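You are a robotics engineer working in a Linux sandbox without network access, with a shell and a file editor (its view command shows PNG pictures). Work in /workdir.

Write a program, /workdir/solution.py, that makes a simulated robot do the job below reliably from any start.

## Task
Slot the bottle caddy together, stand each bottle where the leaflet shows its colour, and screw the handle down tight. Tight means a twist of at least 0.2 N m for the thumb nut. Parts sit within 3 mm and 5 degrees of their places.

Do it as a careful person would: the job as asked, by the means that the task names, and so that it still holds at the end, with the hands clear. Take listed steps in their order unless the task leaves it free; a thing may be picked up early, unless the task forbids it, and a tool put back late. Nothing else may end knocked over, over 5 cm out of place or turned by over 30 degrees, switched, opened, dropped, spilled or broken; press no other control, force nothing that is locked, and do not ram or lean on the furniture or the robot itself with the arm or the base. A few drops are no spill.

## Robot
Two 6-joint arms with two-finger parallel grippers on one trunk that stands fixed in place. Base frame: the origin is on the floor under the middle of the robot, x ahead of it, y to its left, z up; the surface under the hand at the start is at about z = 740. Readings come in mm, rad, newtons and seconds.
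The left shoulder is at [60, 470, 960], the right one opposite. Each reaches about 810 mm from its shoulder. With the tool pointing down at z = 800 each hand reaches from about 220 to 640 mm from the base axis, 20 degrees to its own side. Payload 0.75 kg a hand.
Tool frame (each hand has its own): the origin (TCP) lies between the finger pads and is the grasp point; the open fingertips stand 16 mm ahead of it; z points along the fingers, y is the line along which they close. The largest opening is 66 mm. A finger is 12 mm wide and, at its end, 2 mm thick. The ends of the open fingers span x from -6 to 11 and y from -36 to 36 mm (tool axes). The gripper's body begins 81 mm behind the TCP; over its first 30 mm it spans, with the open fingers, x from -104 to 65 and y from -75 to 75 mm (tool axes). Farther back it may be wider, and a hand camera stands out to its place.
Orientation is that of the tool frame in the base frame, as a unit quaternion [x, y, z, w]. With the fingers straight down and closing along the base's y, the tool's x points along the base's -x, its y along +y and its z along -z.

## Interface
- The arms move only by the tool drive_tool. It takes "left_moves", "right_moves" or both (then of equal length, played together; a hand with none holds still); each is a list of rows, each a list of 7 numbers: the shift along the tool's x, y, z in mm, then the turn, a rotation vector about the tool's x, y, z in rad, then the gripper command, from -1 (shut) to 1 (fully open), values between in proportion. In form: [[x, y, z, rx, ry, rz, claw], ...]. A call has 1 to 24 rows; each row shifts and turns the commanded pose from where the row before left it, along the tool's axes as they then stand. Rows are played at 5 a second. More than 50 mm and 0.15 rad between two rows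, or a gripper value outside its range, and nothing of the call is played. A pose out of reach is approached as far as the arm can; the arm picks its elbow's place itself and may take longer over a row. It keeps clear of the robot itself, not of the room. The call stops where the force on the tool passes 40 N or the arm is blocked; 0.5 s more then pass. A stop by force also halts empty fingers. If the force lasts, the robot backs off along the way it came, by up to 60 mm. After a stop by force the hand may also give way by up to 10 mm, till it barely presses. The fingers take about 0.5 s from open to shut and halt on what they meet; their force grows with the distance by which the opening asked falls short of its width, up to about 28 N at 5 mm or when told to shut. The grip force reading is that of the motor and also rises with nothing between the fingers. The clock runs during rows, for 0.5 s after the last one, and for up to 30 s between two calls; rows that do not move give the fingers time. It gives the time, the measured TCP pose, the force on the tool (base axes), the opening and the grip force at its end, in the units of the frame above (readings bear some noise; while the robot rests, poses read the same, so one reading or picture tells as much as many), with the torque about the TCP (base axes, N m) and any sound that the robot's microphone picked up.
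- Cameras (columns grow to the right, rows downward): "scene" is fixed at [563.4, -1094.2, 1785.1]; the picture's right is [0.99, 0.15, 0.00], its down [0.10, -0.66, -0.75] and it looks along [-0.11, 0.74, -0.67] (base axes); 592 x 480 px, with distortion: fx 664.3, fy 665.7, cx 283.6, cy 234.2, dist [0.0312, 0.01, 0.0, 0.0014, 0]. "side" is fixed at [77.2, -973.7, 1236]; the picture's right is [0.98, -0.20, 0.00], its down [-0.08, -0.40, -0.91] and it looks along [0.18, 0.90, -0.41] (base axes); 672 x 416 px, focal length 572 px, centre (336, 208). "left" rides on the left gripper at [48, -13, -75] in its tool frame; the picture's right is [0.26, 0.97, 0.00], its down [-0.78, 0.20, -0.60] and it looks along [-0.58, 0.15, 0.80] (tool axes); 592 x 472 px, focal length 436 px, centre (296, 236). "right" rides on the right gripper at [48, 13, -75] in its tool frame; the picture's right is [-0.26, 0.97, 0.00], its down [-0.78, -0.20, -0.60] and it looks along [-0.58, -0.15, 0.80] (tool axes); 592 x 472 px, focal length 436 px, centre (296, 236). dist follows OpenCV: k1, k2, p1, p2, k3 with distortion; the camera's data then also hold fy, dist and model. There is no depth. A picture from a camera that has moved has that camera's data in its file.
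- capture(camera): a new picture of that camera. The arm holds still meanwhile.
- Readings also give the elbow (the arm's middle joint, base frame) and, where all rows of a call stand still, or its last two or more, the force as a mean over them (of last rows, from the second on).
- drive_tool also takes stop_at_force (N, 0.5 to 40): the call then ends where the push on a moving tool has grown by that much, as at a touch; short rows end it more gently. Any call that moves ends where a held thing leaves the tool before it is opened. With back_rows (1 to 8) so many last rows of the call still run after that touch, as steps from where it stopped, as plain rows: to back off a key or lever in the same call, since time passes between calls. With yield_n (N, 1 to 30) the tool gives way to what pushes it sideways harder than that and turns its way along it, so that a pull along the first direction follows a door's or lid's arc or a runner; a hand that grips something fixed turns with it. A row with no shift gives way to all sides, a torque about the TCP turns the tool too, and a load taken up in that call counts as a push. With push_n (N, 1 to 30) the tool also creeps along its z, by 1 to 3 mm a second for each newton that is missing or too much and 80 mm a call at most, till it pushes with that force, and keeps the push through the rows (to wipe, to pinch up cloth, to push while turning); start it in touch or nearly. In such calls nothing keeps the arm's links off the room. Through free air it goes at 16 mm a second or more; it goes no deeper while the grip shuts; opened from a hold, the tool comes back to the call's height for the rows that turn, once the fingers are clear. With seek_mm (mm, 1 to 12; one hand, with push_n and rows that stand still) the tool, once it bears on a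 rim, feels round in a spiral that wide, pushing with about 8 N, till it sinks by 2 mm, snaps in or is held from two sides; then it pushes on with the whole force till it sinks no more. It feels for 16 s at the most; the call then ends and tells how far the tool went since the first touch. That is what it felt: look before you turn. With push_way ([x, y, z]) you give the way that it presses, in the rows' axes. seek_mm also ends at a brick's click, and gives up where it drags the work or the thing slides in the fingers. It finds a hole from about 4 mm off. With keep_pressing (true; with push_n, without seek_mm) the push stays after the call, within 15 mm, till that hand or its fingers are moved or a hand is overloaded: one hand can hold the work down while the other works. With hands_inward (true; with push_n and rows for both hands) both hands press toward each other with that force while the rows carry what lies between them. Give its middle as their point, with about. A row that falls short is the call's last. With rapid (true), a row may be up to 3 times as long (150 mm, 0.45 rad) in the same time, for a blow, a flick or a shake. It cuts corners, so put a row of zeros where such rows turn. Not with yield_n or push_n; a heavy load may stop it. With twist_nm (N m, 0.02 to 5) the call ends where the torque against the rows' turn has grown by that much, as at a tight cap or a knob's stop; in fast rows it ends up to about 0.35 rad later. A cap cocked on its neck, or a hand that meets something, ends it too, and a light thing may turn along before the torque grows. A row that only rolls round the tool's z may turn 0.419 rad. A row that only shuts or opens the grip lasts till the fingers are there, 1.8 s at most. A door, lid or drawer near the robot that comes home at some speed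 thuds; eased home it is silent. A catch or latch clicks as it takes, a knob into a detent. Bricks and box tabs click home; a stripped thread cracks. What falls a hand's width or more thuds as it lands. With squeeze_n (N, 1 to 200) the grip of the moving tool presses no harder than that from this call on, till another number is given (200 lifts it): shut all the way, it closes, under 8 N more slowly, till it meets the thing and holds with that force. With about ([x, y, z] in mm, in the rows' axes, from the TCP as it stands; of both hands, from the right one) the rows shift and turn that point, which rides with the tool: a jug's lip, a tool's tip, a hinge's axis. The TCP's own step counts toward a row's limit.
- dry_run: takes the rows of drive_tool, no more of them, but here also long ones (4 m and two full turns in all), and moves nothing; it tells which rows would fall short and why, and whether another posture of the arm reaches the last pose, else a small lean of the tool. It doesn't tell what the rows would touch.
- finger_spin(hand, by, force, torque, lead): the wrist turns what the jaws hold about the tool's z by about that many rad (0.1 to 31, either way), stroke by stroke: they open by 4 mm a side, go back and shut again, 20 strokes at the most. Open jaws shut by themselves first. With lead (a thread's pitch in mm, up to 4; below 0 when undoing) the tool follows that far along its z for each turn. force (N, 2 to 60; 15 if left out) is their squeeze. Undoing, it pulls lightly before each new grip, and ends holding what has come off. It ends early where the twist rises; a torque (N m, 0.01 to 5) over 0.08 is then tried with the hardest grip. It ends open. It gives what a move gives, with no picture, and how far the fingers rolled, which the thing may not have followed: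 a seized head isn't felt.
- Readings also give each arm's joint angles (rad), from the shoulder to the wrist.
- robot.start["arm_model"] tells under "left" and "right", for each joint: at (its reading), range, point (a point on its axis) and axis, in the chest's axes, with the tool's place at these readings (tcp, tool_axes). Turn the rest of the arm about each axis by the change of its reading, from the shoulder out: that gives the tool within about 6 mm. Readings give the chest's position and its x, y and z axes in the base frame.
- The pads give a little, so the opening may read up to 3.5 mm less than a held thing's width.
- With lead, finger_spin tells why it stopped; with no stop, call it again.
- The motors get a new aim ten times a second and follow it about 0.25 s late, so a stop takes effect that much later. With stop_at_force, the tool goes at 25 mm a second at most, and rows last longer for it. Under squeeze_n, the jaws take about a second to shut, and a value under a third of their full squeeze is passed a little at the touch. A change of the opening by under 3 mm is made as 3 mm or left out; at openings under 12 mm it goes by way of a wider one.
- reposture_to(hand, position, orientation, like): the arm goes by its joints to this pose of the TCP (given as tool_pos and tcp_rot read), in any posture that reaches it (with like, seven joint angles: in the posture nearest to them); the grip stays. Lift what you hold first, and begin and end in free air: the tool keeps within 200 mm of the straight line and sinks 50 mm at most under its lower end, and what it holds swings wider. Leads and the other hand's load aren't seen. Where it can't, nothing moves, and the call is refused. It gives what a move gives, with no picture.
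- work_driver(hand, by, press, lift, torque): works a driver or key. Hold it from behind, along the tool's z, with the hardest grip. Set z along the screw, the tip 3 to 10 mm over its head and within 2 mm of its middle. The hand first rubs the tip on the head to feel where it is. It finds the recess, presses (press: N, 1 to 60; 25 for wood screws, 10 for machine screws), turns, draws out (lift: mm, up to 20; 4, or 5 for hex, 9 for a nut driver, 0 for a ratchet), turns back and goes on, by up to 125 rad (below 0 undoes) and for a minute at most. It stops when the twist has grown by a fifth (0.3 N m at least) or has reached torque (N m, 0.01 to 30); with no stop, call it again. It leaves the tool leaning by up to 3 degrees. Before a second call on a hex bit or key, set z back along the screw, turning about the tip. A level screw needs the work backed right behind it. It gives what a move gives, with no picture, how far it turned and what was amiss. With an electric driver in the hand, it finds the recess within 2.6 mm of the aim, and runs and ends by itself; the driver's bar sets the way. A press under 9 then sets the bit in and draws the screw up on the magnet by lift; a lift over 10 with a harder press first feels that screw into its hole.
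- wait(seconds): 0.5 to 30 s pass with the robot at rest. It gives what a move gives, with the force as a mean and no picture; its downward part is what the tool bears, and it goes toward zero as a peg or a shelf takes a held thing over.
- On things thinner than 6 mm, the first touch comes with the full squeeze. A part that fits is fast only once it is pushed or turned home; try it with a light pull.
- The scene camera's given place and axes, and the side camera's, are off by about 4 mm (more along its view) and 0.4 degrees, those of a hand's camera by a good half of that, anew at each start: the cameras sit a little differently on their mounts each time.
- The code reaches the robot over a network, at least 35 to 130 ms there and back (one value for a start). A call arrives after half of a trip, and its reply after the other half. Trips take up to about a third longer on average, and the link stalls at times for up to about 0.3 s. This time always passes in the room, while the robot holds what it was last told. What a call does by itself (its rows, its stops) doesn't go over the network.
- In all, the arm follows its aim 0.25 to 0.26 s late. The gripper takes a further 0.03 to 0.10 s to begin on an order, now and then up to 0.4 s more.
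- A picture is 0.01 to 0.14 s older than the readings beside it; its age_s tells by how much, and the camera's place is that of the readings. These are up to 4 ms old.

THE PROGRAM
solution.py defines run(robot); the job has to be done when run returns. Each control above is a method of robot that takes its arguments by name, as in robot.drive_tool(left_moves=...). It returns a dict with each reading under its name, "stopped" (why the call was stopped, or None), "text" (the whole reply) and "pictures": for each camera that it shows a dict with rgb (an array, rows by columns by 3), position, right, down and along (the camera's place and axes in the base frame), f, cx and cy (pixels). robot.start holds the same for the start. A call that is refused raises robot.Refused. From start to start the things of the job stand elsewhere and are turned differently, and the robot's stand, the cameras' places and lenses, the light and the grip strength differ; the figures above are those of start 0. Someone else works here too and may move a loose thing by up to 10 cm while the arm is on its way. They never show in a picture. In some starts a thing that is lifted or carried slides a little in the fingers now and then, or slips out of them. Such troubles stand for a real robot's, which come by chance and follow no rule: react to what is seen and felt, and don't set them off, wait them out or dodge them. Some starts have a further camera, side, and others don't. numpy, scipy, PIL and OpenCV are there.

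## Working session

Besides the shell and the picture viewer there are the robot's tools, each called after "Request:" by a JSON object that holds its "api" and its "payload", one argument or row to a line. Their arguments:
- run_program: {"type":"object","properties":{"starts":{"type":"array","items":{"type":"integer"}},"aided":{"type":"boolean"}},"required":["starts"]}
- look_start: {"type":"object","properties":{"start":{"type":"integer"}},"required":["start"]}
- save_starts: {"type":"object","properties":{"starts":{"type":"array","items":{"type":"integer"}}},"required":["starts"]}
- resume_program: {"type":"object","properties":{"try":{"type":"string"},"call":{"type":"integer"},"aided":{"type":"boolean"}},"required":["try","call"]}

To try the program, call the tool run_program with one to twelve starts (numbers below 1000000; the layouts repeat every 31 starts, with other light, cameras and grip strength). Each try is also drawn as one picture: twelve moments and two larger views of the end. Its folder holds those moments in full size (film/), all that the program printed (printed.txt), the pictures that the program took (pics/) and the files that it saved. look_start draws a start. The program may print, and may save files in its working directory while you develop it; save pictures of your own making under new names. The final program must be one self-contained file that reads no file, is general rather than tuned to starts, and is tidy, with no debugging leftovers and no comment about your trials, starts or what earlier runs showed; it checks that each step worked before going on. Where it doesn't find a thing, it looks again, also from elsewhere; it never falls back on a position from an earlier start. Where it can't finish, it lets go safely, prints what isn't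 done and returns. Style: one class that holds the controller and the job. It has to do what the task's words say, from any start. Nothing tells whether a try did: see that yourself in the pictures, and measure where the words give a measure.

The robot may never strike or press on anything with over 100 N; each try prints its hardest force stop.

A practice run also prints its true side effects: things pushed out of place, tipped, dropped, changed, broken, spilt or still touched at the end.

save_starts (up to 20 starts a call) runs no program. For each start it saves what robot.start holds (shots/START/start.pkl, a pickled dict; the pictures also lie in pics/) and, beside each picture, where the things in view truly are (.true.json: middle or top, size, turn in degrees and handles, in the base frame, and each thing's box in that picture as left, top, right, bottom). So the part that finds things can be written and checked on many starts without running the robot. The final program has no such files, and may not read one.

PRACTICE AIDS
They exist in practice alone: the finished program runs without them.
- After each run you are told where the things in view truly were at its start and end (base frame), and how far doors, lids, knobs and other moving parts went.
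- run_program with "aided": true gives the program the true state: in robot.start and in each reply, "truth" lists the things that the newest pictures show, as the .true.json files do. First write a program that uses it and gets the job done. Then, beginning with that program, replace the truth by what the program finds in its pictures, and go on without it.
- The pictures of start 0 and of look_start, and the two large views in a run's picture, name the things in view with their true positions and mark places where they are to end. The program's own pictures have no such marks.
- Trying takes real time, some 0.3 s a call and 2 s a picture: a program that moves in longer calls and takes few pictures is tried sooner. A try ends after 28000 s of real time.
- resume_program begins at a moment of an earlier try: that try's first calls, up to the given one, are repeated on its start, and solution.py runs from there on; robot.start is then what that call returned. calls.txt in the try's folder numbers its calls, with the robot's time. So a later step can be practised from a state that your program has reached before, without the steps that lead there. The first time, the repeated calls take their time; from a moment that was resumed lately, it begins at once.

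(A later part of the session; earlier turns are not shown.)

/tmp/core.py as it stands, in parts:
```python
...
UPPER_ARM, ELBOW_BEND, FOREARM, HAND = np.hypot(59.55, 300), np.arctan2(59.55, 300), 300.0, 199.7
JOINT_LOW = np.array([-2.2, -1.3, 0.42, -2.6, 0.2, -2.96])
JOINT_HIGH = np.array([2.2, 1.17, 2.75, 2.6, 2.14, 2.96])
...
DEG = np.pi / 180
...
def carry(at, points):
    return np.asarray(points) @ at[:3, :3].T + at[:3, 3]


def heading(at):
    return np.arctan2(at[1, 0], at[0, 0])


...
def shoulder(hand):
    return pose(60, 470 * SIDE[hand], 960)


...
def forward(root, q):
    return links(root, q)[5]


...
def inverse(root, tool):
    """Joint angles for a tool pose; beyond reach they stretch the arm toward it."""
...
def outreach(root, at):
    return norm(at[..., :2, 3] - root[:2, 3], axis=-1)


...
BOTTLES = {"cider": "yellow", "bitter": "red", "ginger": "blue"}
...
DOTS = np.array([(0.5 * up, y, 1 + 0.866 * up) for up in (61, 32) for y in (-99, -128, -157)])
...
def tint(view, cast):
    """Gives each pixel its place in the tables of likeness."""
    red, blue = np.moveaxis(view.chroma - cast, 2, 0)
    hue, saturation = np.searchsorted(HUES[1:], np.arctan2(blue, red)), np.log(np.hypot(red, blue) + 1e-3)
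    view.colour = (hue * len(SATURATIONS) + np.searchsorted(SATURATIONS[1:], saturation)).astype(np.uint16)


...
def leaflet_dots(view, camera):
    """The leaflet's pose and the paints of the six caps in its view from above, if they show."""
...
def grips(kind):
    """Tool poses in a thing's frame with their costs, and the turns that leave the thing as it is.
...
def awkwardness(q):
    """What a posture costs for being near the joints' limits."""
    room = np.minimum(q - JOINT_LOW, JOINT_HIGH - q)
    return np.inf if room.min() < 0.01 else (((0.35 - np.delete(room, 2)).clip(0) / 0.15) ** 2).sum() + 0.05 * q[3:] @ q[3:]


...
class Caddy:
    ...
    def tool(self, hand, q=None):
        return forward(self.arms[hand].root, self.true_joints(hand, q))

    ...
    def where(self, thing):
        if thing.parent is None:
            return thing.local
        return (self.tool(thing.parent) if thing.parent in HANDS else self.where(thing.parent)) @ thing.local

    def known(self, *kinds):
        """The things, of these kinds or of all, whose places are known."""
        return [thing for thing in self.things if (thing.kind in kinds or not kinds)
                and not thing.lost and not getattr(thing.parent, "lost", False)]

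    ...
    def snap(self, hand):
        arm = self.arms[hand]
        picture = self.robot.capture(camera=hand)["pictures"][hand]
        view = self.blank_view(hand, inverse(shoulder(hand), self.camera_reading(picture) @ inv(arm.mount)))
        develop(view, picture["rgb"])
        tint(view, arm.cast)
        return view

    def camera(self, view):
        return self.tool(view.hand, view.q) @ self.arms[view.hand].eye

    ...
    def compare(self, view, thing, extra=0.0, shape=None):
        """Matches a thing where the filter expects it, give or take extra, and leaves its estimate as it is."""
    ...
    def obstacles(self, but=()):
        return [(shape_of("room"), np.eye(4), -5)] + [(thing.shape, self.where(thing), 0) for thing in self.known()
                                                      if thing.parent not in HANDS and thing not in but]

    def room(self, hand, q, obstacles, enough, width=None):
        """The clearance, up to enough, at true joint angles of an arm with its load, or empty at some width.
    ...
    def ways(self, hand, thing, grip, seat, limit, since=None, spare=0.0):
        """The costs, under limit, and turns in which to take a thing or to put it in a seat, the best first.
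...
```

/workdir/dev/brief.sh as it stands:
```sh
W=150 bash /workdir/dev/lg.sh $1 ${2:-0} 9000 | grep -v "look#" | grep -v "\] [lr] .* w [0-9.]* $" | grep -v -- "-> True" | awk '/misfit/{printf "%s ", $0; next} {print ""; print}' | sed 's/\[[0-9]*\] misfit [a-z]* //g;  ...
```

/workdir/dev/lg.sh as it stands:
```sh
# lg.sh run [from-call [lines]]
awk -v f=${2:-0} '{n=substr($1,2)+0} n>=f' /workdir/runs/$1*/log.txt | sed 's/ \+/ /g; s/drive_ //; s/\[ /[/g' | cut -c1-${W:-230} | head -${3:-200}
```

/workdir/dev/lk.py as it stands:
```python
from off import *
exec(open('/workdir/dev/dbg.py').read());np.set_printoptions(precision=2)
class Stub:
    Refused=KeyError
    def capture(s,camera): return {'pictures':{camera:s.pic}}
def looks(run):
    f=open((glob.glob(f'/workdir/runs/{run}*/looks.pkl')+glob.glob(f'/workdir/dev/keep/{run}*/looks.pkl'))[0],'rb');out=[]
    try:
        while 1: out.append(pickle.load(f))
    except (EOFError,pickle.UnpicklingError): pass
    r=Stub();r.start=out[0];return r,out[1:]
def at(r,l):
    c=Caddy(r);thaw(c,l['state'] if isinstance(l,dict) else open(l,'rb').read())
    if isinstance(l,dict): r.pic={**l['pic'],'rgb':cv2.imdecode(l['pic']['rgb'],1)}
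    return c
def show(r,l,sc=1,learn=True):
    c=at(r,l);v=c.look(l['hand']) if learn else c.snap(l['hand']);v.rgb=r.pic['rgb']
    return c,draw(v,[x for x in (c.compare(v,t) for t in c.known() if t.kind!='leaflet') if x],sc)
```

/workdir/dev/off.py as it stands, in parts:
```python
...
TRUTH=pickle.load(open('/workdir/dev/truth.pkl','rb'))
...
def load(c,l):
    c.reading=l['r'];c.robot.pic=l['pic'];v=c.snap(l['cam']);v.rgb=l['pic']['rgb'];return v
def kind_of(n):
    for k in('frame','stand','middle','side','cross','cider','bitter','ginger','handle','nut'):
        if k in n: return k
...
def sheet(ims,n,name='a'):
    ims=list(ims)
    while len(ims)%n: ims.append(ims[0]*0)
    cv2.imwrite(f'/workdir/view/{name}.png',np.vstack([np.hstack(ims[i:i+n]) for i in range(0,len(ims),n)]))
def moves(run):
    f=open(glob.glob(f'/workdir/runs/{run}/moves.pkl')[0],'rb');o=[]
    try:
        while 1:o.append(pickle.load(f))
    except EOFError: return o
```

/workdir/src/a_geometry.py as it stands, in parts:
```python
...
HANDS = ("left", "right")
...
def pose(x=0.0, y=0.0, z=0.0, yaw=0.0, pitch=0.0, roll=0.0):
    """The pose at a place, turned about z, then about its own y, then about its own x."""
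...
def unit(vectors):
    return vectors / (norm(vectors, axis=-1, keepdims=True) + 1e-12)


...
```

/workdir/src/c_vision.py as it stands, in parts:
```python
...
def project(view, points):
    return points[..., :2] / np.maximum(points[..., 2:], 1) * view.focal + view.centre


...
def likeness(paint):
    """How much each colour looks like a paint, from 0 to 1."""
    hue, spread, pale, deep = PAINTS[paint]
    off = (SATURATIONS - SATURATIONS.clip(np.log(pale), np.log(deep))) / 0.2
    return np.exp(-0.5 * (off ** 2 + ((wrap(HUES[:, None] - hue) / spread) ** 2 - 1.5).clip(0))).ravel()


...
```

```bash
cd /workdir/dev && cat > /tmp/t.py <<'E'
from lk import *
r,L=looks('031_start96')
sheet([show(r,L[i])[1] for i in (29,30,31,32)],2)
for i in (29,30,31,32):
    c=at(r,L[i]);print(i,c.tool('right')[:3,3],c.tool('right')[:3,2],c.where(c.frame)[:3,3],heading(c.where(c.frame))/DEG, c.reading['right_moment'],c.reading['right_grip_force'],c.reading['text'][:200].replace('\n','|'))
for m in moves('031_start96'):
    if m['held'] in BOTTLES:
        r=shoulder(m['hand']);a,b=(outreach(r,forward(r,m[k])) for k in('q0','q'))
        if max(a,b)>570 and m['way'][1]<-0.9: print(m['call'],m['hand'],m['held'],m['q0'],m['q'],m['F'],f"{a:.0f}>{b:.0f}:{1000*(m['q'][1]-m['cmd'][-1][1]):.0f}")
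E
./py /tmp/t.py
```

```text
29 [527.35 -28.46 927.07] [ 0.28  0.47 -0.84] [490.54 246.37 739.99] -77.98059482425964 [-0.02, 0.07, -0.03] 0.2 t: 173.6|left_tool_pos: [244.0, 449.4, 1099.6]|left_tcp_rot: [0.002, 1.0, 0.01, 0.0]|left_contact_force: [1.5, -0.9, 1.7]|left_moment: [-0.02, -0.04, 0.03]|left_width: 48.2|left_grip_force: 0.1|left_j
30 [499.43 -44.38 883.5 ] [ 0.24  0.44 -0.86] [490.52 246.15 739.98] -77.94791391727337 [0.03, -0.04, -0.02] 33.0 t: 181.1|left_tool_pos: [244.0, 449.4, 1099.6]|left_tcp_rot: [0.002, 1.0, 0.01, 0.0]|left_contact_force: [0.8, -1.2, 1.6]|left_moment: [-0.03, -0.03, 0.02]|left_width: 48.2|left_grip_force: 0.1|left_j
31 [500.99 -41.55 892.07] [ 0.28  0.47 -0.84] [490.47 246.17 739.98] -77.97520016524655 [-0.08, 0.02, 0.04] 33.3 t: 190.4|left_tool_pos: [244.0, 449.4, 1099.6]|left_tcp_rot: [0.002, 1.0, 0.01, 0.0]|left_contact_force: [-1.6, -0.5, -0.7]|left_moment: [0.02, -0.11, -0.03]|left_width: 48.2|left_grip_force: 0.0|left
32 [501.45 -40.11 881.43] [ 0.28  0.47 -0.84] [490.49 246.18 739.98] -77.96330344104089 [-0.1, 0.11, -0.02] 33.0 t: 192.6|left_tool_pos: [244.0, 449.4, 1099.6]|left_tcp_rot: [0.002, 1.0, 0.01, 0.0]|left_contact_force: [-0.6, -0.5, -0.9]|left_moment: [0.0, -0.04, 0.03]|left_width: 48.2|left_grip_force: 0.1|left_j
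71 right ginger [ 1.16  0.78  1.07 -0.11  0.69  0.13] [ 1.16  0.58  1.31 -0.11  0.65  0.13] [-0.9, 1.1, -6.3] 654>611:53
73 right ginger [ 1.16  0.58  1.31 -0.11  0.65  0.13] [ 0.76  0.16  1.4   0.11  1.01 -0.28] [3.9, 2.8, -2.7] 611>515:41
88 right ginger [0.74 0.87 0.91 0.2  0.8  2.7 ] [0.73 0.65 1.29 0.24 0.7  2.65] [6.9, 6.3, -9.4] 669>608:104
92 right ginger [0.45 0.65 1.3  0.25 0.7  2.62] [0.73 0.58 1.27 0.22 0.71 2.66] [2.8, 2.5, -5.2] 605>614:53
148 right ginger [ 0.8   0.73  1.11 -0.04  0.83 -0.01] [ 0.8   0.69  1.07 -0.03  0.91 -0.02] [0.6, 1.1, -5.7] 623>622:53
150 right ginger [ 0.8   0.69  1.07 -0.03  0.91 -0.02] [ 0.52  0.22  1.84 -0.03  0.62 -0.04] [3.6, 1.9, -5.3] 622>478:39
419 right cider [ 0.54  0.69  1.18 -0.18  0.82  0.33] [ 0.54  0.65  1.13 -0.16  0.92  0.3 ] [1.0, 0.6, -6.6] 612>608:56
421 right cider [ 0.54  0.65  1.13 -0.16  0.92  0.3 ] [ 0.95  0.4   1.12 -0.1   1.17  0.15] [2.1, 2.9, -4.8] 608>559:56
```

View /workdir/view/a.png

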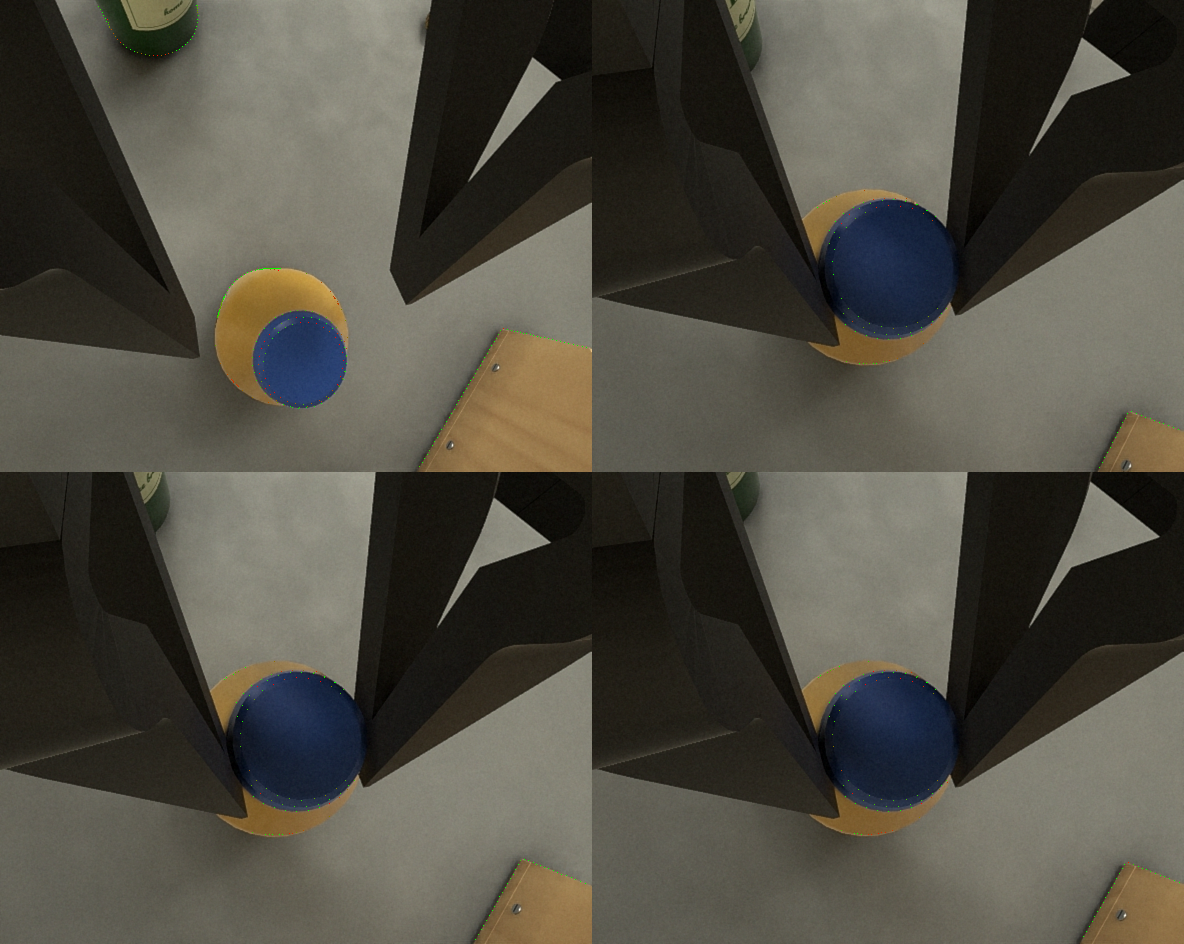

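```bash
cd /workdir/dev && grep -c "RELOCATE" ../runs/031*/log.txt; grep -c "\] PARK" ../runs/031*/log.txt; grep -c "\] CENTRE" ../runs/031*/log.txt; grep -n "def guesses" -B22 -A62 ../src/c_vision.py | cut -c1-170; cat > /tmp/t.py <<'E'
from lk import *
r,L=looks('031_start93')
ims=[]
for i,l in enumerate(L):
    if 786<=l['call']<=845 and l['hand']=='left':
        c=at(r,l);v=c.snap('left');p=project(v,carry(inv(c.camera(v)),np.array([367,522,747.])))
        if 0<p[0]<592 and 0<p[1]<472:
            nut=[t for t in c.things if t.kind=='nut' and t.local is not None and t.local[1,3]>400]
            x=nut and c.compare(v,nut[0])
            print(i,p,[(t.lost,t.local[:3,3],t.parent and t.parent.kind) for t in c.things if t.kind=='nut'],x and (x.fit,x.colour,x.count))
            im=r.pic['rgb'][...,::-1].copy();cv2.circle(im,tuple(p.astype(int)),30,(0,0,255),1);ims.append(cv2.resize(im,None,fx=.6,fy=.6))
sheet(ims,3)
E
./py /tmp/t.py
```

```text
../runs/031_start101/log.txt:0
../runs/031_start103/log.txt:0
../runs/031_start115/log.txt:1
../runs/031_start93/log.txt:0
../runs/031_start94/log.txt:0
../runs/031_start96/log.txt:0
../runs/031_start101/log.txt:4
../runs/031_start103/log.txt:12
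../runs/031_start115/log.txt:7
../runs/031_start93/log.txt:6
../runs/031_start94/log.txt:5
../runs/031_start96/log.txt:12
../runs/031_start101/log.txt:5
../runs/031_start103/log.txt:3
../runs/031_start115/log.txt:2
../runs/031_start93/log.txt:5
../runs/031_start94/log.txt:4
../runs/031_start96/log.txt:4
216-        result.colour = paint_scores(view, paints, at, result.step[None])[0]
217-        result.merit = result.fit + 0.5 * result.colour - 0.004 * result.surprise
218-    return max(results, key=lambda result: result.merit, default=None)
219-
220-
221-def on_level(view, camera, pixels, heights):
222-    """Where the rays through some pixels meet given heights."""
223-    rays = np.c_[(pixels - view.centre) / view.focal, np.ones(len(pixels))] @ camera[:3, :3].T
224-    return camera[:3, 3] + rays * ((heights - camera[2, 3]) / np.minimum(rays[:, 2], -0.01))[:, None]
225-
226-
227-def unclaimed(view, camera, scenery):
228-    """A view with all that is already known masked out."""
229-    mask = np.zeros(view.size, np.uint8)
230-    for shape, at, _ in scenery:
231-        for hull in shape.hulls:
232-            corners = carry(inv(camera) @ at, hull)
233-            if corners[:, 2].min() > 10:
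234-                cv2.fillConvexPoly(mask, cv2.convexHull(project(view, corners).astype(np.int32)), 1)
235-    return SimpleNamespace(**{**vars(view), "mask": view.mask | (cv2.dilate(mask, np.ones((7, 7))) > 0)})
236-
237-
238:def guesses(view, camera, shape, rng, count=3000):
239-    """A few upright poses on the table at which a shape's colours fit the picture, each with a score."""
240-    paint, probes = shape.paints[0]
241-    pixels = np.argwhere((likeness(paint) > 0.5)[view.colour] & ~view.mask)[:, ::-1]
242-    if len(pixels) < 20:
243-        return []
244-    probes, steps = rng.choice(probes, count), np.zeros((count, 6))
245-    steps[:, 5] = 0 if shape.round else rng.uniform(-np.pi, np.pi, count)
246-    steps[:, :3] = (on_level(view, camera, rng.choice(pixels, count), TABLE + probes[:, 2])
247-                    - Rotation.from_rotvec(steps[:, 3:]).apply(probes))
248-    steps = steps[(np.abs(steps[:, :2] - [490, 0]) < [320, 680]).all(1)]
249-    scores = paint_scores(view, shape.paints, inv(camera), steps)
250-    if len(shape.halo):
251-        scores -= 0.6 * paint_scores(view, [(paint, shape.halo)], inv(camera), steps)
252-    found = []
253-    while len(found) < 4 and scores.max(initial=0) > 0.35:
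254-        best = steps[scores.argmax()]
255-        found.append((scores.max(), step_pose(best)))
256-        scores[np.hypot(norm((steps - best)[:, :2], axis=1), 120 * wrap(steps[:, 5] - best[5], np.pi)) < 40] = 0
257-    return found
258-
259-
260-def leaflet_dots(view, camera):
261-    """The leaflet's pose and the paints of the six caps in its view from above, if they show."""
262-    paints, centres = [], []
263-    for paint in BOTTLES.values():
264-        _, _, stats, middles = cv2.connectedComponentsWithStats((likeness(paint) > 0.4)[view.colour].astype(np.uint8))
265-        dots = (stats[:, 4] > 20) & (stats[:, 4] < 900) & (stats[:, 4] > 0.5 * stats[:, 2] * stats[:, 3])
266-        paints, centres = paints + [paint] * dots.sum(), centres + list(middles[dots])
267-    centres = np.reshape(centres, (-1, 2))
268-    for left, right in permutations(on_level(view, camera, centres, TABLE + DOTS[0, 2]), 2):
269-        if abs(norm(left - right) - norm(DOTS[0] - DOTS[2])) < 6 and left[1] > right[1]:
270-            at = pose(*(left + right) / 2, np.arctan2(right[0] - left[0], left[1] - right[1])) @ pose(*-DOTS[1])
271-            pixels = project(view, carry(inv(camera) @ at, DOTS))
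272-            gaps = norm(pixels[:, None] - centres, axis=2)
273-            shown = [paints[index] for index in gaps.argmin(1)]
274-            if gaps.min(1).max() < 0.2 * norm(pixels[0] - pixels[1]) and all(shown.count(p) == 2 for p in shown):
275-                return at, shown
276-    return None
316 [272.64 148.34] [(True, array([ 326.05, -177.64,  956.7 ]), None), (False, array([360.34, 523.22, 739.41]), None)] (0.6928778984556757, 0.9085122843967759, 156)
317 [419.22 192.26] [(True, array([ 326.05, -177.64,  956.7 ]), None), (False, array([360.34, 523.22, 739.41]), None)] (0.6658864454615325, 0.9183318701188317, 108)
319 [578.33 304.93] [(True, array([ 326.05, -177.64,  956.7 ]), None), (False, array([360.34, 523.22, 739.41]), None)] None
327 [ 30.86 203.48] [(True, array([432.48, -87.95, 739.99]), None), (False, array([360.65, 523.12, 739.42]), None)] None
328 [88.66 62.42] [(True, array([432.48, -87.95, 739.99]), None), (False, array([360.65, 523.12, 739.42]), None)] (0.5260655356976617, 0.9264038521315979, 159)
```

```bash
cd /workdir/dev && n=$(grep -n RELOCATE ../runs/031_start115/log.txt | cut -d: -f1); sed -n "$((n-6)),$((n+14))p" ../runs/031_start115/log.txt | sed 's/ \+/ /g' | cut -c1-170; echo; bash brief.sh 031_start103 | cut -c1-170 | grep -v "^h[0-9]\|DELIVER\|CENTRE" | head -90
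```

```text
[650] PICK nut138 left lean45 cost9 at[389.9 289.1]
[651] drive_ r 17 t1095 [ 238.2 -445.6 1101.1] F [ 0.1 0.2 -1.5] Mz 0.03 w 65.9 
[652] drive_ l 2 t1096 [414.7 -29.8 962.2] F [ 0. -0.2 -1.6] Mz -0.02 w 48.1 
[653] drive_ l 8 t1098 [ 367.2 102. 1032.5] F [ 2.4 -2.5 0.9] Mz 0.06 w 48.1 
[654] drive_ l 13 t1102 [349.1 268. 796.6] F [ 0.4 -1. 0.6] Mz 0.06 w 48.1 
[655] look#267 l sta81/90 !nut14/62 | moved []
[655] RELOCATE nut[389.9 289.1 739.8] 
[656] drive_ l 2 t1103 [348.7 267.6 796.3] F [ 0.8 -0.1 0.5] Mz 0.05 w 65.9 
[657] drive_ l 12 t1106 [330.1 455.4 849.8] F [ 2.7 -0.4 -3. ] Mz -0.03 w 65.9 
[658] drive_ l 21 t1111 [286.2 579.3 885.2] F [ 0.5 1.9 -0.8] Mz 0.03 w 65.9 
[659] FIND nut[389.9 289.1 739.8] 
[659] find -> True
[659] pick -> False
[659] PICK nut138 left lean45 cost9 at[407.8 237.4]
[660] drive_ l 2 t1113 [286.1 579.3 885.4] F [ 1. 1.7 -1.1] Mz -0.02 w 48.1 
[661] drive_ l 21 t1118 [363.2 451.7 850.2] F [-1.3 -0.9 1. ] Mz 0.03 w 48.1 
[662] drive_ l 11 t1121 [362.2 229.4 795.9] F [-0.9 0.6 1.9] Mz 0.05 w 48.1 
[663] look#269 l sta82/79 nut75/88 nut59/65 | moved ['nut[ 8.2 -29.1 1.1 -0. 0.2 0. ]']
[664] drive_ l 6 t1124 [379.5 199. 788.7] F [-1.2 2.3 1. ] Mz -0.04 w 48.1 
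[665] look#270 l sta84/60 nut71/88 nut60/63 | moved []
[666] drive_ l 8 t1126 [408.1 209.3 759.2] F [-1.6 1.1 2.4] Mz 0.06 w 48.1 

[0] RECOVER
[0] SURVEY
[1] repost l 0 t1 [326.4 134.5 1017.9] F [0.6 -0.5 -0.7] Mz 0.02 w 66.0 
[3] repost r 0 t5 [377.5 -175.9 990.4] F [0.1 0.3 -0.6] Mz -0.03 w 66.0 
[32] FIND frame 
[32] FIND stand 
[32] FIND ginger 
[32] FIND ginger 
[32] FIND bitter 
[32] FIND bitter 
[32] FIND cider 
[32] FIND cider 
[32] FIND handle 
[32] FIND nut 
[32] FIND nut 
[61] survey RAISED can't find: leaflet
[61] RECOVER
[61] SURVEY
[90] MAKE_WORKPLACE
[90] PARK ginger[355.5 93.5 740.6] 
[90] PICK ginger114 right lean33 cost4 at[355.5 93.5]
[107] PARK ginger[342.1 -212.9 741. ] 
[107] PICK ginger132 right lean0 cost0 at[342.1 -212.9]
[122] PARK nut[493.1 -185. 740.1] 
[122] PICK nut138 right lean15 cost1 at[493.1 -185. ]
[138] PARK nut[415.6 -158.5 739.9] 
[138] PICK nut144 right lean15 cost1 at[415.6 -158.5]
[156] DRAG right 
[170] DRAG left 
[184] FILL middle[429.8 56.7 751.4]
[184] PICK middle78 left lean20 cost7 at[496.1 277.3]
[233] FILL side[450.4 121.7 751.2]
[233] PICK side72 left lean10 cost5 at[462.2 294.7]
[279] FILL side[412.3 -8.8 751.1]
[279] PICK side66 left lean20 cost5 at[428.3 311.9]
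[308] MAKE_WORKPLACE
[308] FILL cross[464. 46.5 751.1]
[308] PICK cross84 left lean15 cost12 at[529.4 259.8]
[337] FILL cross[399.6 66.6 751.1]
[337] PICK cross90 left lean23 cost11 at[563.6 242.7]
[367] MAKE_WORKPLACE
[367] DRAG left 
[383] DRAG right 
[397] DRAG right 
[411] DRAG right 
[424] PARK bitter[609.9 -225.1 738.4] 
[424] PICK bitter108 right lean25 cost1 at[609.9 -225.1]
[441] FILL cider[440.5 -112.4 751.5]
[441] PICK cider120 right lean15 cost1 at[308.6 -424.5]
[485] FILL cider[391.4 -158.7 751.2]
[485] PICK cider102 right lean0 cost0 at[566.5 -327.4]
[514] FILL bitter[487.5 -161.2 751.4]
[514] PICK bitter126 right lean25 cost3 at[306.1 -323. ]
[545] FILL bitter[344.3 -109.6 751.2]
[545] PICK bitter108 right lean0 cost1 at[460.1 -599.1]
[584] FILL ginger[438.6 -209.5 751.5]
[584] PICK ginger132 right lean0 cost3 at[340. -559.4]
[621] FILL ginger[393.6 -63.1 751.2]
[621] PICK ginger114 right lean25 cost4 at[442.2 -458.7]
[650] FILL handle[415.7 -135.6 905. ]
[650] PARK handle[725.8 292.3 740.1] 
[650] park -> False
[650] fill RAISED no hand can take the handle to its place
[650] RECOVER
[650] SURVEY
[680] FILL handle[415.5 -135.6 905.1]
[680] PARK handle[725.8 292.4 740.1] 
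[680] park -> False
[680] fill RAISED no hand can take the handle to its place
[680] RECOVER
[680] SURVEY
[709] FILL handle[415.5 -135.6 905.2]
[709] PARK handle[725.7 292.4 740.1] 
[709] park -> False
[709] fill RAISED no hand can take the handle to its place
[709] RECOVER
[709] SURVEY
[738] FILL handle[415.4 -135.7 905.2]
[738] PARK handle[725.7 292.5 740.1] 
[738] park -> False
[738] fill RAISED no hand can take the handle to its place
[738] RECOVER
[738] SURVEY
[767] FILL handle[415.4 -135.7 905.2]
[767] PARK handle[725.7 292.5 740.1] 
[767] park -> False
[767] fill RAISED no hand can take the handle to its place
[767] RECOVER
[767] SURVEY
[796] FILL handle[415.4 -135.7 905.2]
```

```bash
cd /workdir/dev && cat top.py | cut -c1-200; cat > /tmp/t.py <<'E'
from lk import *
r,L=looks('031_start103')
c=at(r,'/workdir/runs/031_start103/state_650_fill.bin')
h=c.known('handle')[0];print(c.where(h)[:3,3],heading(c.where(h))/DEG,c.arms['left'].root[:3,3],[t for t in TRUTH[10] if 'handle' in t['name']])
leaf=c.where(c.leaflet);print('leaf',leaf[:3,3])
g=grips('handle')
res=[]
for i,grip in enumerate(g.tools):
    w=c.ways('left',h,grip,None,200)
    if w: res.append((round(w[0][0],1),round(g.costs[i],1),i,round(norm((c.where(h)@w[0][1]@grip@[0,0,-HAND,1])[:3]-c.arms['left'].root[:3,3]))))
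print(sorted(res)[:8],UPPER_ARM+FOREARM,HAND)
ims=[]
for i,l in enumerate(L[:42]):
    c2=at(r,l);v=c2.snap(l['hand']);c2.arms=c.arms
    p=project(v,carry(inv(c.camera(v))@leaf,DOTS.mean(0)))
    if 0<p[0]<592 and 0<p[1]<472:
        tint(v,c.arms[l['hand']].cast)
        ok=leaflet_dots(v,c.camera(v));print(i,l['hand'],p,bool(ok))
        M=np.array([[3,0,150-p[0]*3],[0,3,150-p[1]*3]]);im=cv2.warpAffine(r.pic['rgb'][...,::-1],M,(300,300),flags=cv2.INTER_CUBIC);cv2.putText(im,str(i),(5,20),0,.7,(0,255,255),2);ims.append(im)
sheet(ims,4)
E
./py /tmp/t.py
```

```text
from fake import *
COL={'frame':(120,170,220),'stand':(40,70,120),'leaflet':(255,255,255),'middle':(120,200,240),'side':(90,160,90),'cross':(30,50,90),'cider':(0,220,255),'bitter':(0,0,220),'ginger':(220,90,0),'handle':
def top(c,title='',sc=.42,paths=()):
    im=np.full((int(800*sc),int(1300*sc),3),110,np.uint8);px=lambda p:np.c_[(650-p[:,1])*sc,(850-p[:,0])*sc].astype(np.int32)
    for h in HANDS:
        for r in (500,600): cv2.circle(im,tuple(map(int,px(shoulder(h)[None,:3,3])[0])),int(r*sc),(140,140,140),1)
    n=c.table[0];p=-n[2]*n[:2];d=np.array([-n[1],n[0]]);cv2.polylines(im,[px(np.array([p-900*d,p+900*d]))],0,(0,0,0),1)
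    for x in range(200,800,100):
        for y in range(-600,700,100): cv2.circle(im,tuple(map(int,px(np.array([[x,y]]))[0])),2 if y==0 else 1,(0,0,0),-1)
    for t in c.known():
        cv2.fillConvexPoly(im,cv2.convexHull(px(carry(c.where(t),t.shape.corners))),COL[t.kind])
    for at in paths: cv2.polylines(im,[cv2.convexHull(px(carry(at,shape_of('berth').corners)))],1,(255,0,255),1)
    cv2.putText(im,title,(5,18),0,.6,(255,255,255),2);return im
if __name__=='__main__':
    ims=[]
    for st in eval(sys.argv[1]):
        c=Fake(st,TRUTH[st],LEAF.get(st));c.survey();ims.append(top(c,str(st)))
    sheet(ims,3)
[725.79 292.26 740.12] 86.86323957540382 [ 57.87 473.16 959.13] [{'name': 'handle bar', 'centre': [715.0, 300.0, 747.0], 'size': [248.0, 24.0, 15.0], 'yaw': 88.0, 'tilt': 0, 'foot_top_z': [740.0, 755.0], 'box': [232, 326, 408, 396]}]
leaf [755.69 126.99 740.  ]
[] 605.8532368636958 199.7
2 right [305.34 394.12] False
5 right [356.17 368.96] False
9 left [276.5  374.23] False
12 left [209.89 342.08] False
16 left [224.64 257.27] False
17 left [518.65 349.58] False
19 left [565.13 410.11] False
21 right [586.05 249.51] False
23 right [358.58 260.63] False
24 right [ 68.25 353.24] False
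26 right [ 24.55 408.41] False
30 right [309.58 384.04] False
33 right [364.63 379.18] False
37 left [276.61 383.25] False
40 left [222.95 379.  ] True
```

View /workdir/view/a.png

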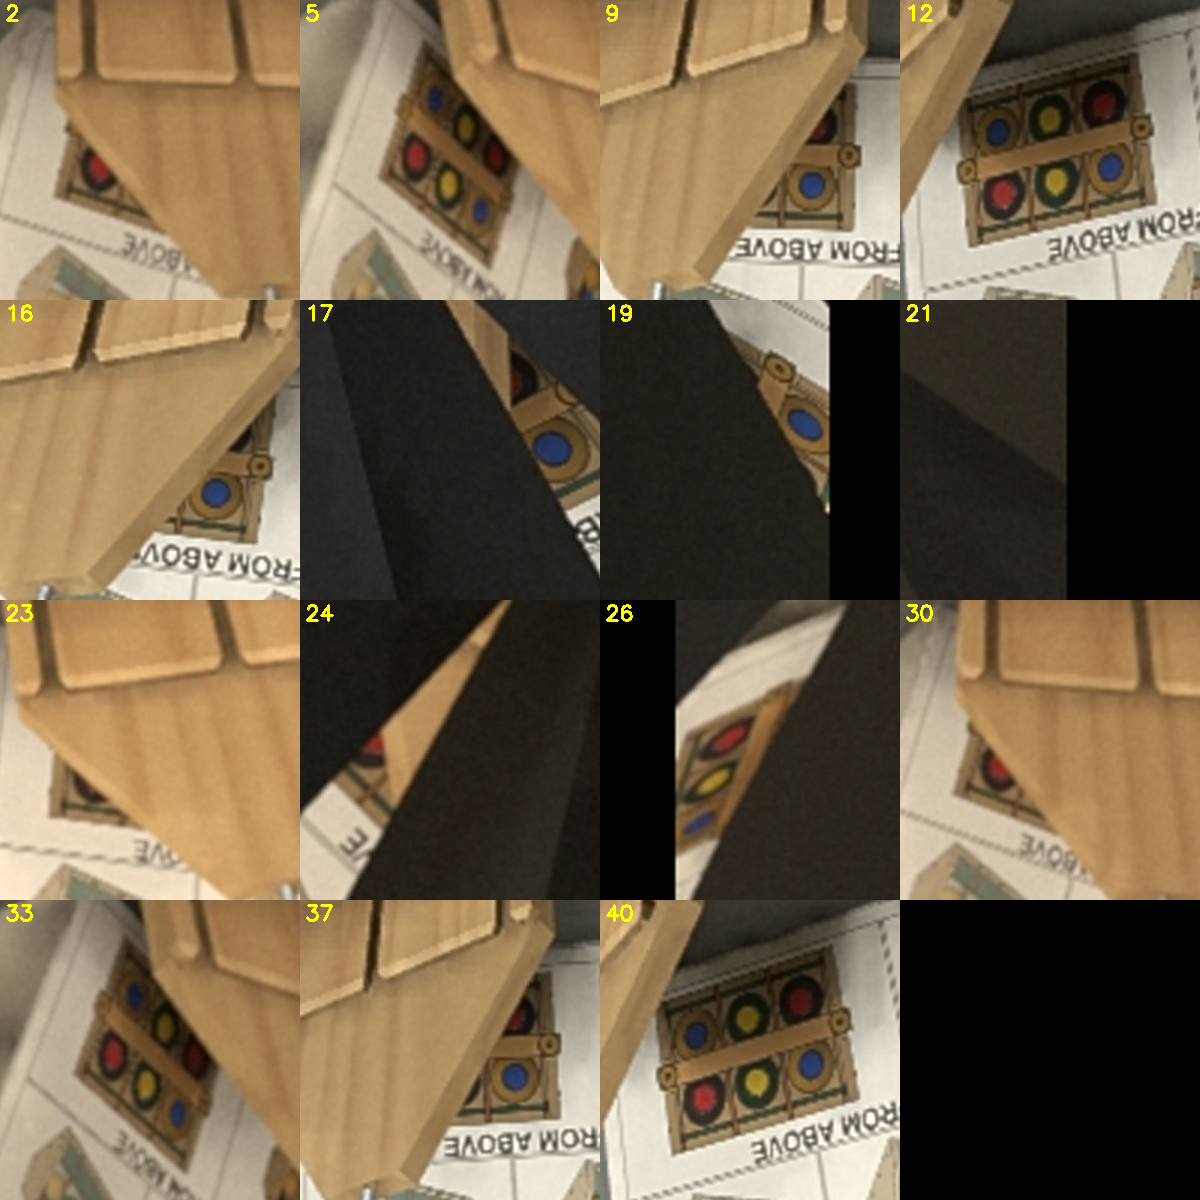

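```bash
cd /workdir/dev && sed -n 1,62p ../src/c_vision.py | cut -c1-170; cat > /tmp/t.py <<'E'
from lk import *
r,L=looks('031_start103')
for name in ('90_make_workplace','650_fill'):
  c=at(r,f'/workdir/runs/031_start103/state_{name}.bin')
  for t in c.known():
    tr=[x for x in TRUTH[10] if kind_of(x['name'])==t.kind]
    if tr:
        d=min((c.where(t)[:2,3]-x['centre'][:2] for x in tr),key=norm)
        if norm(d)<30: print(t.kind,c.where(t)[:3,3].round(),d.round(1),end='; ')
  print();print([(a.offset,a.root[:3,3]) for a in c.arms.values()])
h=c.known('handle')[0]
g=grips('handle');root=c.arms['left'].root;res=[]
for i,grip in enumerate(g.tools):
  for turn in g.turns:
    tool=c.where(h)@turn@grip;q=inverse(root,tool);d=norm((tool@[0,0,-HAND,1])[:3]-root[:3,3])
    if d<600: res.append((round(d),i,round(g.costs[i]),q.round(2).tolist(),round(awkwardness(q),1),round(c.room('left',q,c.obstacles([h]),25,56))))
for x in sorted(res)[:12]: print(x)
print(JOINT_LOW,JOINT_HIGH)
for i in (5,12,33):
    l=L[i];c2=at(r,l);v=c2.snap(l['hand']);tint(v,c.arms[l['hand']].cast)
    P=project(v,carry(inv(c.camera(v))@c.where(c.leaflet),DOTS));print(i,P.round().tolist())
    for paint in BOTTLES.values():
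        _,_,st,m=cv2.connectedComponentsWithStats((likeness(paint)>0.4)[v.colour].astype(np.uint8))
        print('  ',paint,[(x.round().tolist(),s[2:].tolist(),r.pic['rgb'][int(x[1]),int(x[0])].tolist()) for s,x in zip(st,m) if s[4]>5 and norm(P-x,axis=1).min()<15])
E
./py /tmp/t.py
```

```text
# ---------------------------------------------------------------- matching shapes to pictures

# Each paint's hue, the spread of that, and its least and most saturation, with the table taken as grey.
PAINTS = {"wood": (-0.98, 0.07, 0.27, 0.62), "brown": (-0.91, 0.12, 0.35, 1.0), "green": (-2.5, 0.35, 0.22, 0.55),
          "brass": (-1.23, 0.08, 0.5, 1.1), "red": (-0.08, 0.12, 0.5, 1.5), "yellow": (-1.43, 0.06, 0.55, 1.5),
          "blue": (2.05, 0.18, 0.35, 1.1), "cider": (-2.18, 0.16, 0.5, 1.5), "bitter": (-0.58, 0.2, 0.28, 1.1),
          "ginger": (-1.25, 0.07, 0.6, 1.1)}
HUES, SATURATIONS, BINS = np.linspace(-np.pi, np.pi, 600), np.linspace(-2.4, 1.2, 100), 8


def project(view, points):
    return points[..., :2] / np.maximum(points[..., 2:], 1) * view.focal + view.centre


def lookup(image, pixels, layer=0):
    """Values at the nearest pixels; the border stands in for all that lies beyond it."""
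    rows, columns = image.shape[-2:]
    column, row = (np.clip(pixels[..., k] + 0.5, 0, size - 1).astype(np.int32) for k, size in enumerate((columns, rows)))
    return image.take((row + layer * rows) * columns + column)


def finger_mask(view, mount, width):
    """The pixels that the hand's own fingers cover, and the picture's border."""
    rows, columns = view.size
    grid = np.stack(np.meshgrid(np.arange(2, columns, 4), np.arange(2, rows, 4)), -1)
    rays = np.c_[(grid.reshape(-1, 2) - view.centre) / view.focal, np.ones(grid.size // 2)] * 200
    covered = False
    for side in (-1, 1):
        eye = pose(y=-side * width / 2) @ mount
        covered = covered | hides(finger_shape(side), carry(eye, rays), eye[:3, 3], 0.9)
    mask = cv2.resize(covered.reshape(grid.shape[:2]).astype(np.uint8), (columns, rows), interpolation=cv2.INTER_NEAREST)
    mask[:4] = mask[-4:] = mask[:, :4] = mask[:, -4:] = 1
    return mask > 0


def develop(view, rgb):
    """Adds to a view its tones, colours, and the quarter pixels to the nearest edge of each direction."""
    view.tone = cv2.GaussianBlur(np.sqrt(rgb.astype(np.float32) + 4) * 16, (0, 0), 0.7)
    smooth = cv2.GaussianBlur(view.tone, (0, 0), 0.8)
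    dx, dy = cv2.Sobel(smooth, -1, 1, 0) / 8, cv2.Sobel(smooth, -1, 0, 1) / 8
    xx, yy, xy = (dx * dx).sum(2), (dy * dy).sum(2), (dx * dy).sum(2)
    angle, strength = np.arctan2(2 * xy, xx - yy) / 2, np.sqrt((xx + yy + np.hypot(xx - yy, 2 * xy)) / 2)
    view.faint = max(1.2, 2.5 * float(np.median(strength)))
    slopes = [(50 * strength * part(angle)).astype(np.int16) for part in (np.cos, np.sin)]
    edges = cv2.Canny(*slopes, 50 * view.faint, 100 * view.faint, L2gradient=True) > 0
    blanks = [~edges | (np.abs(wrap(angle - k * np.pi / BINS, np.pi)) > 0.33) for k in range(BINS)]
    view.distance = np.array([cv2.convertScaleAbs(cv2.distanceTransform(blank.astype(np.uint8), cv2.DIST_L2, 3), alpha=4)
                              for blank in blanks])
    logs = np.log(cv2.GaussianBlur(rgb.astype(np.float32), (0, 0), 1.0) + 4)
    view.chroma, view.lit = (logs[..., ::2] - logs[..., 1:2]).astype(np.float16), np.abs(logs[..., 1] - 4.7) < 0.7


def table_cast(views):
    """The chroma that the grey table has in one camera's pictures."""
    chroma = np.vstack([view.chroma[~view.mask & view.lit][::20] for view in views])
    cast, chroma = np.zeros(2), chroma.astype(float)
    for radius in (0.3, 0.15, 0.08, 0.05, 0.04):
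        cast = np.median(chroma[norm(chroma - cast, axis=1) < radius], 0)
    return cast


def tint(view, cast):
frame [548. -21. 740.] [ 4.1 -5.3]; stand [497. 278. 740.] [ 8.6 -4.4]; side [429. 312. 747.] [ 8.5 -3.4]; side [462. 294. 747.] [ 8.5 -3.7]; middle [496. 278. 748.] [ 8.3 -4.5]; cross [531. 260. 748.] [ 7.6 -4.6]; cross [565. 243. 748.] [ 7.6 -4.6]; handle [723. 293. 740.] [ 8.  -6.5]; cider [ 566. -327.  740.] [ 2.5 -5.7]; bitter [ 612. -224.  739.] [ 6.1 -6.2]; ginger [356.  93. 741.] [ 4.5 -2.5]; cider [ 308. -424.  740.] [ 0.4 -3. ]; bitter [ 305. -321.  740.] [ 1.2 -3.2]; ginger [ 342. -213.  741.] [ 0.8 -4.1]; nut [ 492. -186.  740.] [ 2.2 -4.5]; nut [ 415. -159.  740.] [ 2.9 -3.9]; 
[(array([ 0.  ,  0.  , -0.01, -0.05, -0.05, -0.06]), array([ 57.78, 473.74, 959.47])), (array([-0.03, -0.  , -0.01,  0.05,  0.01, -0.01]), array([  59.86, -472.54,  958.08]))]
stand [495. 278. 739.] [ 7.3 -3.6]; handle [726. 292. 740.] [10.8 -7.7]; 
[(array([ 0.  ,  0.  , -0.01, -0.05, -0.05, -0.06]), array([ 57.87, 473.16, 959.13])), (array([-0.03, -0.  , -0.01,  0.05,  0.01, -0.01]), array([  61.2 , -472.65,  958.22]))]
(588, 48, 9, [-0.1, 1.23, 0.68, -0.77, 0.83, -1.86], inf, 25)
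(589, 96, 13, [0.02, 1.24, 0.67, -0.8, 0.91, -1.76], inf, 25)
(591, 68, 9, [-0.11, 1.24, 0.65, -0.76, 0.84, 1.26], inf, 25)
(591, 92, 13, [0.01, 1.24, 0.64, -0.79, 0.92, 1.36], inf, 25)
(596, 72, 13, [-0.22, 1.29, 0.56, -0.69, 0.8, -2.03], inf, 22)
(599, 116, 13, [-0.23, 1.31, 0.51, -0.67, 0.82, 1.08], inf, 25)
[-2.2  -1.3   0.42 -2.6   0.2  -2.96] [2.2  1.17 2.75 2.6  2.14 2.96]
5 [[364.0, 388.0], [353.0, 379.0], [342.0, 369.0], [369.0, 369.0], [359.0, 360.0], [348.0, 350.0]]
   yellow [([362.0, 361.0], [8, 14, 71], [85, 65, 17]), ([355.0, 381.0], [8, 12, 73], [160, 124, 40])]
   red [([345.0, 371.0], [7, 11, 60], [134, 45, 39]), ([371.0, 371.0], [4, 7, 23], [65, 18, 13])]
   blue []
12 [[229.0, 348.0], [211.0, 353.0], [193.0, 357.0], [227.0, 327.0], [209.0, 332.0], [191.0, 336.0]]
   yellow [([210.0, 331.0], [13, 15, 131], [81, 63, 13]), ([212.0, 352.0], [11, 11, 91], [149, 121, 34])]
   red [([228.0, 327.0], [9, 9, 62], [65, 18, 12]), ([194.0, 357.0], [10, 10, 82], [142, 47, 42])]
   blue [([192.0, 336.0], [4, 5, 20], [19, 32, 57]), ([230.0, 348.0], [5, 7, 28], [37, 55, 99])]
33 [[372.0, 399.0], [361.0, 389.0], [350.0, 379.0], [378.0, 380.0], [368.0, 370.0], [357.0, 359.0]]
   yellow [([370.0, 370.0], [8, 14, 76], [83, 64, 20]), ([363.0, 390.0], [8, 14, 74], [128, 98, 34])]
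   red [([352.0, 381.0], [7, 10, 59], [126, 40, 33]), ([379.0, 382.0], [4, 6, 20], [61, 19, 13])]
   blue [([360.0, 361.0], [2, 3, 6], [23, 30, 51]), ([374.0, 400.0], [3, 4, 8], [39, 46, 74])]
```

```bash
cd /workdir/dev && grep -n "JOINT_LOW" -B2 -A2 ../src/a_geometry.py | head -12 | cut -c1-200; cat > /tmp/t.py <<'E'
from off import *
s=pickle.load(open('/workdir/shots/0/start.pkl','rb'));m=s['arm_model']['left'];print([j['range'] for j in m['joints']] if 'joints' in m else m)
for k in range(31):
    t=[t for t in TRUTH[k] if 'handle' in t['name']][0];at=pose(*t['centre'][:2],740,t['yaw']*DEG);o=[]
    for x in (-105,-70,0,70,105):
        p=at@pose(x);h=min(HANDS,key=lambda h:outreach(shoulder(h),p));d=(p-shoulder(h))[:2,3]
        o.append(f"{norm(d):.0f}/{np.degrees(np.arccos(abs(unit(d)@at[:2,0]))):.0f}")
    n=[round(min(norm(np.array(t['centre'][:2])-shoulder(h)[:2,3]) for h in HANDS)) for t in TRUTH[k] if 'nut' in t['name']]
    if min(int(x.split('/')[0]) for x in o)>520 or max(n)>660: print(k,t['centre'][:2],t['yaw'],o,'nuts',n)
import itertools
mx=0
for d in glob.glob('/workdir/runs/*/moves.pkl'):
    for m in moves(d.split('/')[-2]): mx=max(mx,m['q'][1])
print(mx)
E
./py /tmp/t.py
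```

```text
23-JOINT_SIGNS = {"left": np.array([-1, 1, 1, -1, 1, -1]), "right": np.ones(6)}
24-UPPER_ARM, ELBOW_BEND, FOREARM, HAND = np.hypot(59.55, 300), np.arctan2(59.55, 300), 300.0, 199.7
25:JOINT_LOW = np.array([-2.2, -1.3, 0.42, -2.6, 0.2, -2.96])
26-JOINT_HIGH = np.array([2.2, 1.17, 2.75, 2.6, 2.14, 2.96])
27-STIFFNESS = np.array([43.0, 290, 200, 12, 130, 10])
--
141-def slack(q):
142-    """How far the joint angles stay inside their working range."""
143:    return min((q - JOINT_LOW).min(), (JOINT_HIGH - q).min())
144-
145-
{'at': [0.87074, 0.09809, 0.0, 1.31895, -0.00017, 1.74097, 0.86743], 'range': [[-3.05433, 3.05433], [-1.81514, 1.22173], [0.0, 0.0], [0.03491, 3.10669], [-3.05433, 3.05433], [-1.8326, 2.19911], [-3.05433, 3.05433]], 'point': [[60.0, 470.0, -48.0], [60.0, 470.0, 0.0], [60.0, 470.0, 0.0], [117.1, 402.2, 292.7], [244.4, 251.1, 323.4], [308.1, 175.5, 338.7], [307.0, 176.8, 234.0]], 'axis': [[0.0, 0.0, -1.0], [0.7649, 0.6442, 0.0], [0.0, 0.0, 0.0], [0.7649, 0.6442, 0.0], [-0.6366, 0.7558, -0.1533], [0.7648, 0.6442, 0.0001], [0.0104, -0.0125, 0.9999]], 'slides': [False, False, False, False, False, False, False], 'tcp': [306.1, 178.0, 139.0], 'tool_axes': [[-1.0, 0.0026, 0.0097], [0.0027, 0.9999, 0.0125], [-0.0096, 0.0125, -0.9999]]}
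0 [570.0, 298.0] -104.0 ['540/83', '537/87', '538/85', '548/78', '557/75'] nuts [499, 412]
5 [649.0, 214.0] 91.0 ['692/58', '674/60', '642/66', '617/71', '606/75'] nuts [446, 394]
6 [588.0, 277.0] -82.0 ['521/72', '533/69', '562/62', '598/56', '619/53'] nuts [458, 533]
9 [683.0, 285.0] -90.0 ['628/83', '634/80', '650/73', '673/68', '687/65'] nuts [342, 507]
10 [715.0, 300.0] 88.0 ['707/69', '695/72', '677/77', '665/83', '662/86'] nuts [518, 472]
11 [507.0, 387.0] -86.0 ['440/89', '442/84', '455/75', '477/67', '492/64'] nuts [413, 708]
13 [663.0, 255.0] -103.0 ['637/87', '636/90', '640/83', '652/77', '661/74'] nuts [693, 458]
14 [610.0, 395.0] 106.0 ['605/57', '587/60', '555/66', '531/73', '522/77'] nuts [529, 503]
15 [671.0, 330.0] -88.0 ['608/85', '613/81', '627/75', '648/69', '662/66'] nuts [606, 563]
16 [551.0, 230.0] -102.0 ['531/87', '534/83', '547/76', '568/69', '581/66'] nuts [454, 481]
18 [623.0, 170.0] -100.0 ['614/81', '620/78', '638/72', '663/66', '678/63'] nuts [552, 583]
19 [597.0, 251.0] 84.0 ['617/64', '603/67', '580/74', '564/81', '560/84'] nuts [278, 456]
26 [684.0, 281.0] 90.0 ['690/65', '676/67', '652/73', '635/79', '630/82'] nuts [419, 473]
27 [688.0, 429.0] 97.0 ['657/70', '646/73', '629/79', '620/86', '618/89'] nuts [366, 271]
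28 [668.0, 364.0] 88.0 ['640/73', '631/76', '617/82', '612/89', '612/88'] nuts [504, 517]
29 [544.0, 213.0] -86.0 ['500/68', '514/65', '548/58', '588/52', '610/50'] nuts [703, 438]
30 [598.0, 315.0] 90.0 ['598/64', '583/67', '560/74', '545/81', '540/85'] nuts [440, 427]Traceback (most recent call last):
  File "/tmp/t.py", line 13, in <module>
    for m in moves(d.split('/')[-2]): mx=max(mx,m['q'][1])
                                                ~^^^^^
TypeError: list indices must be integers or slices, not str
```

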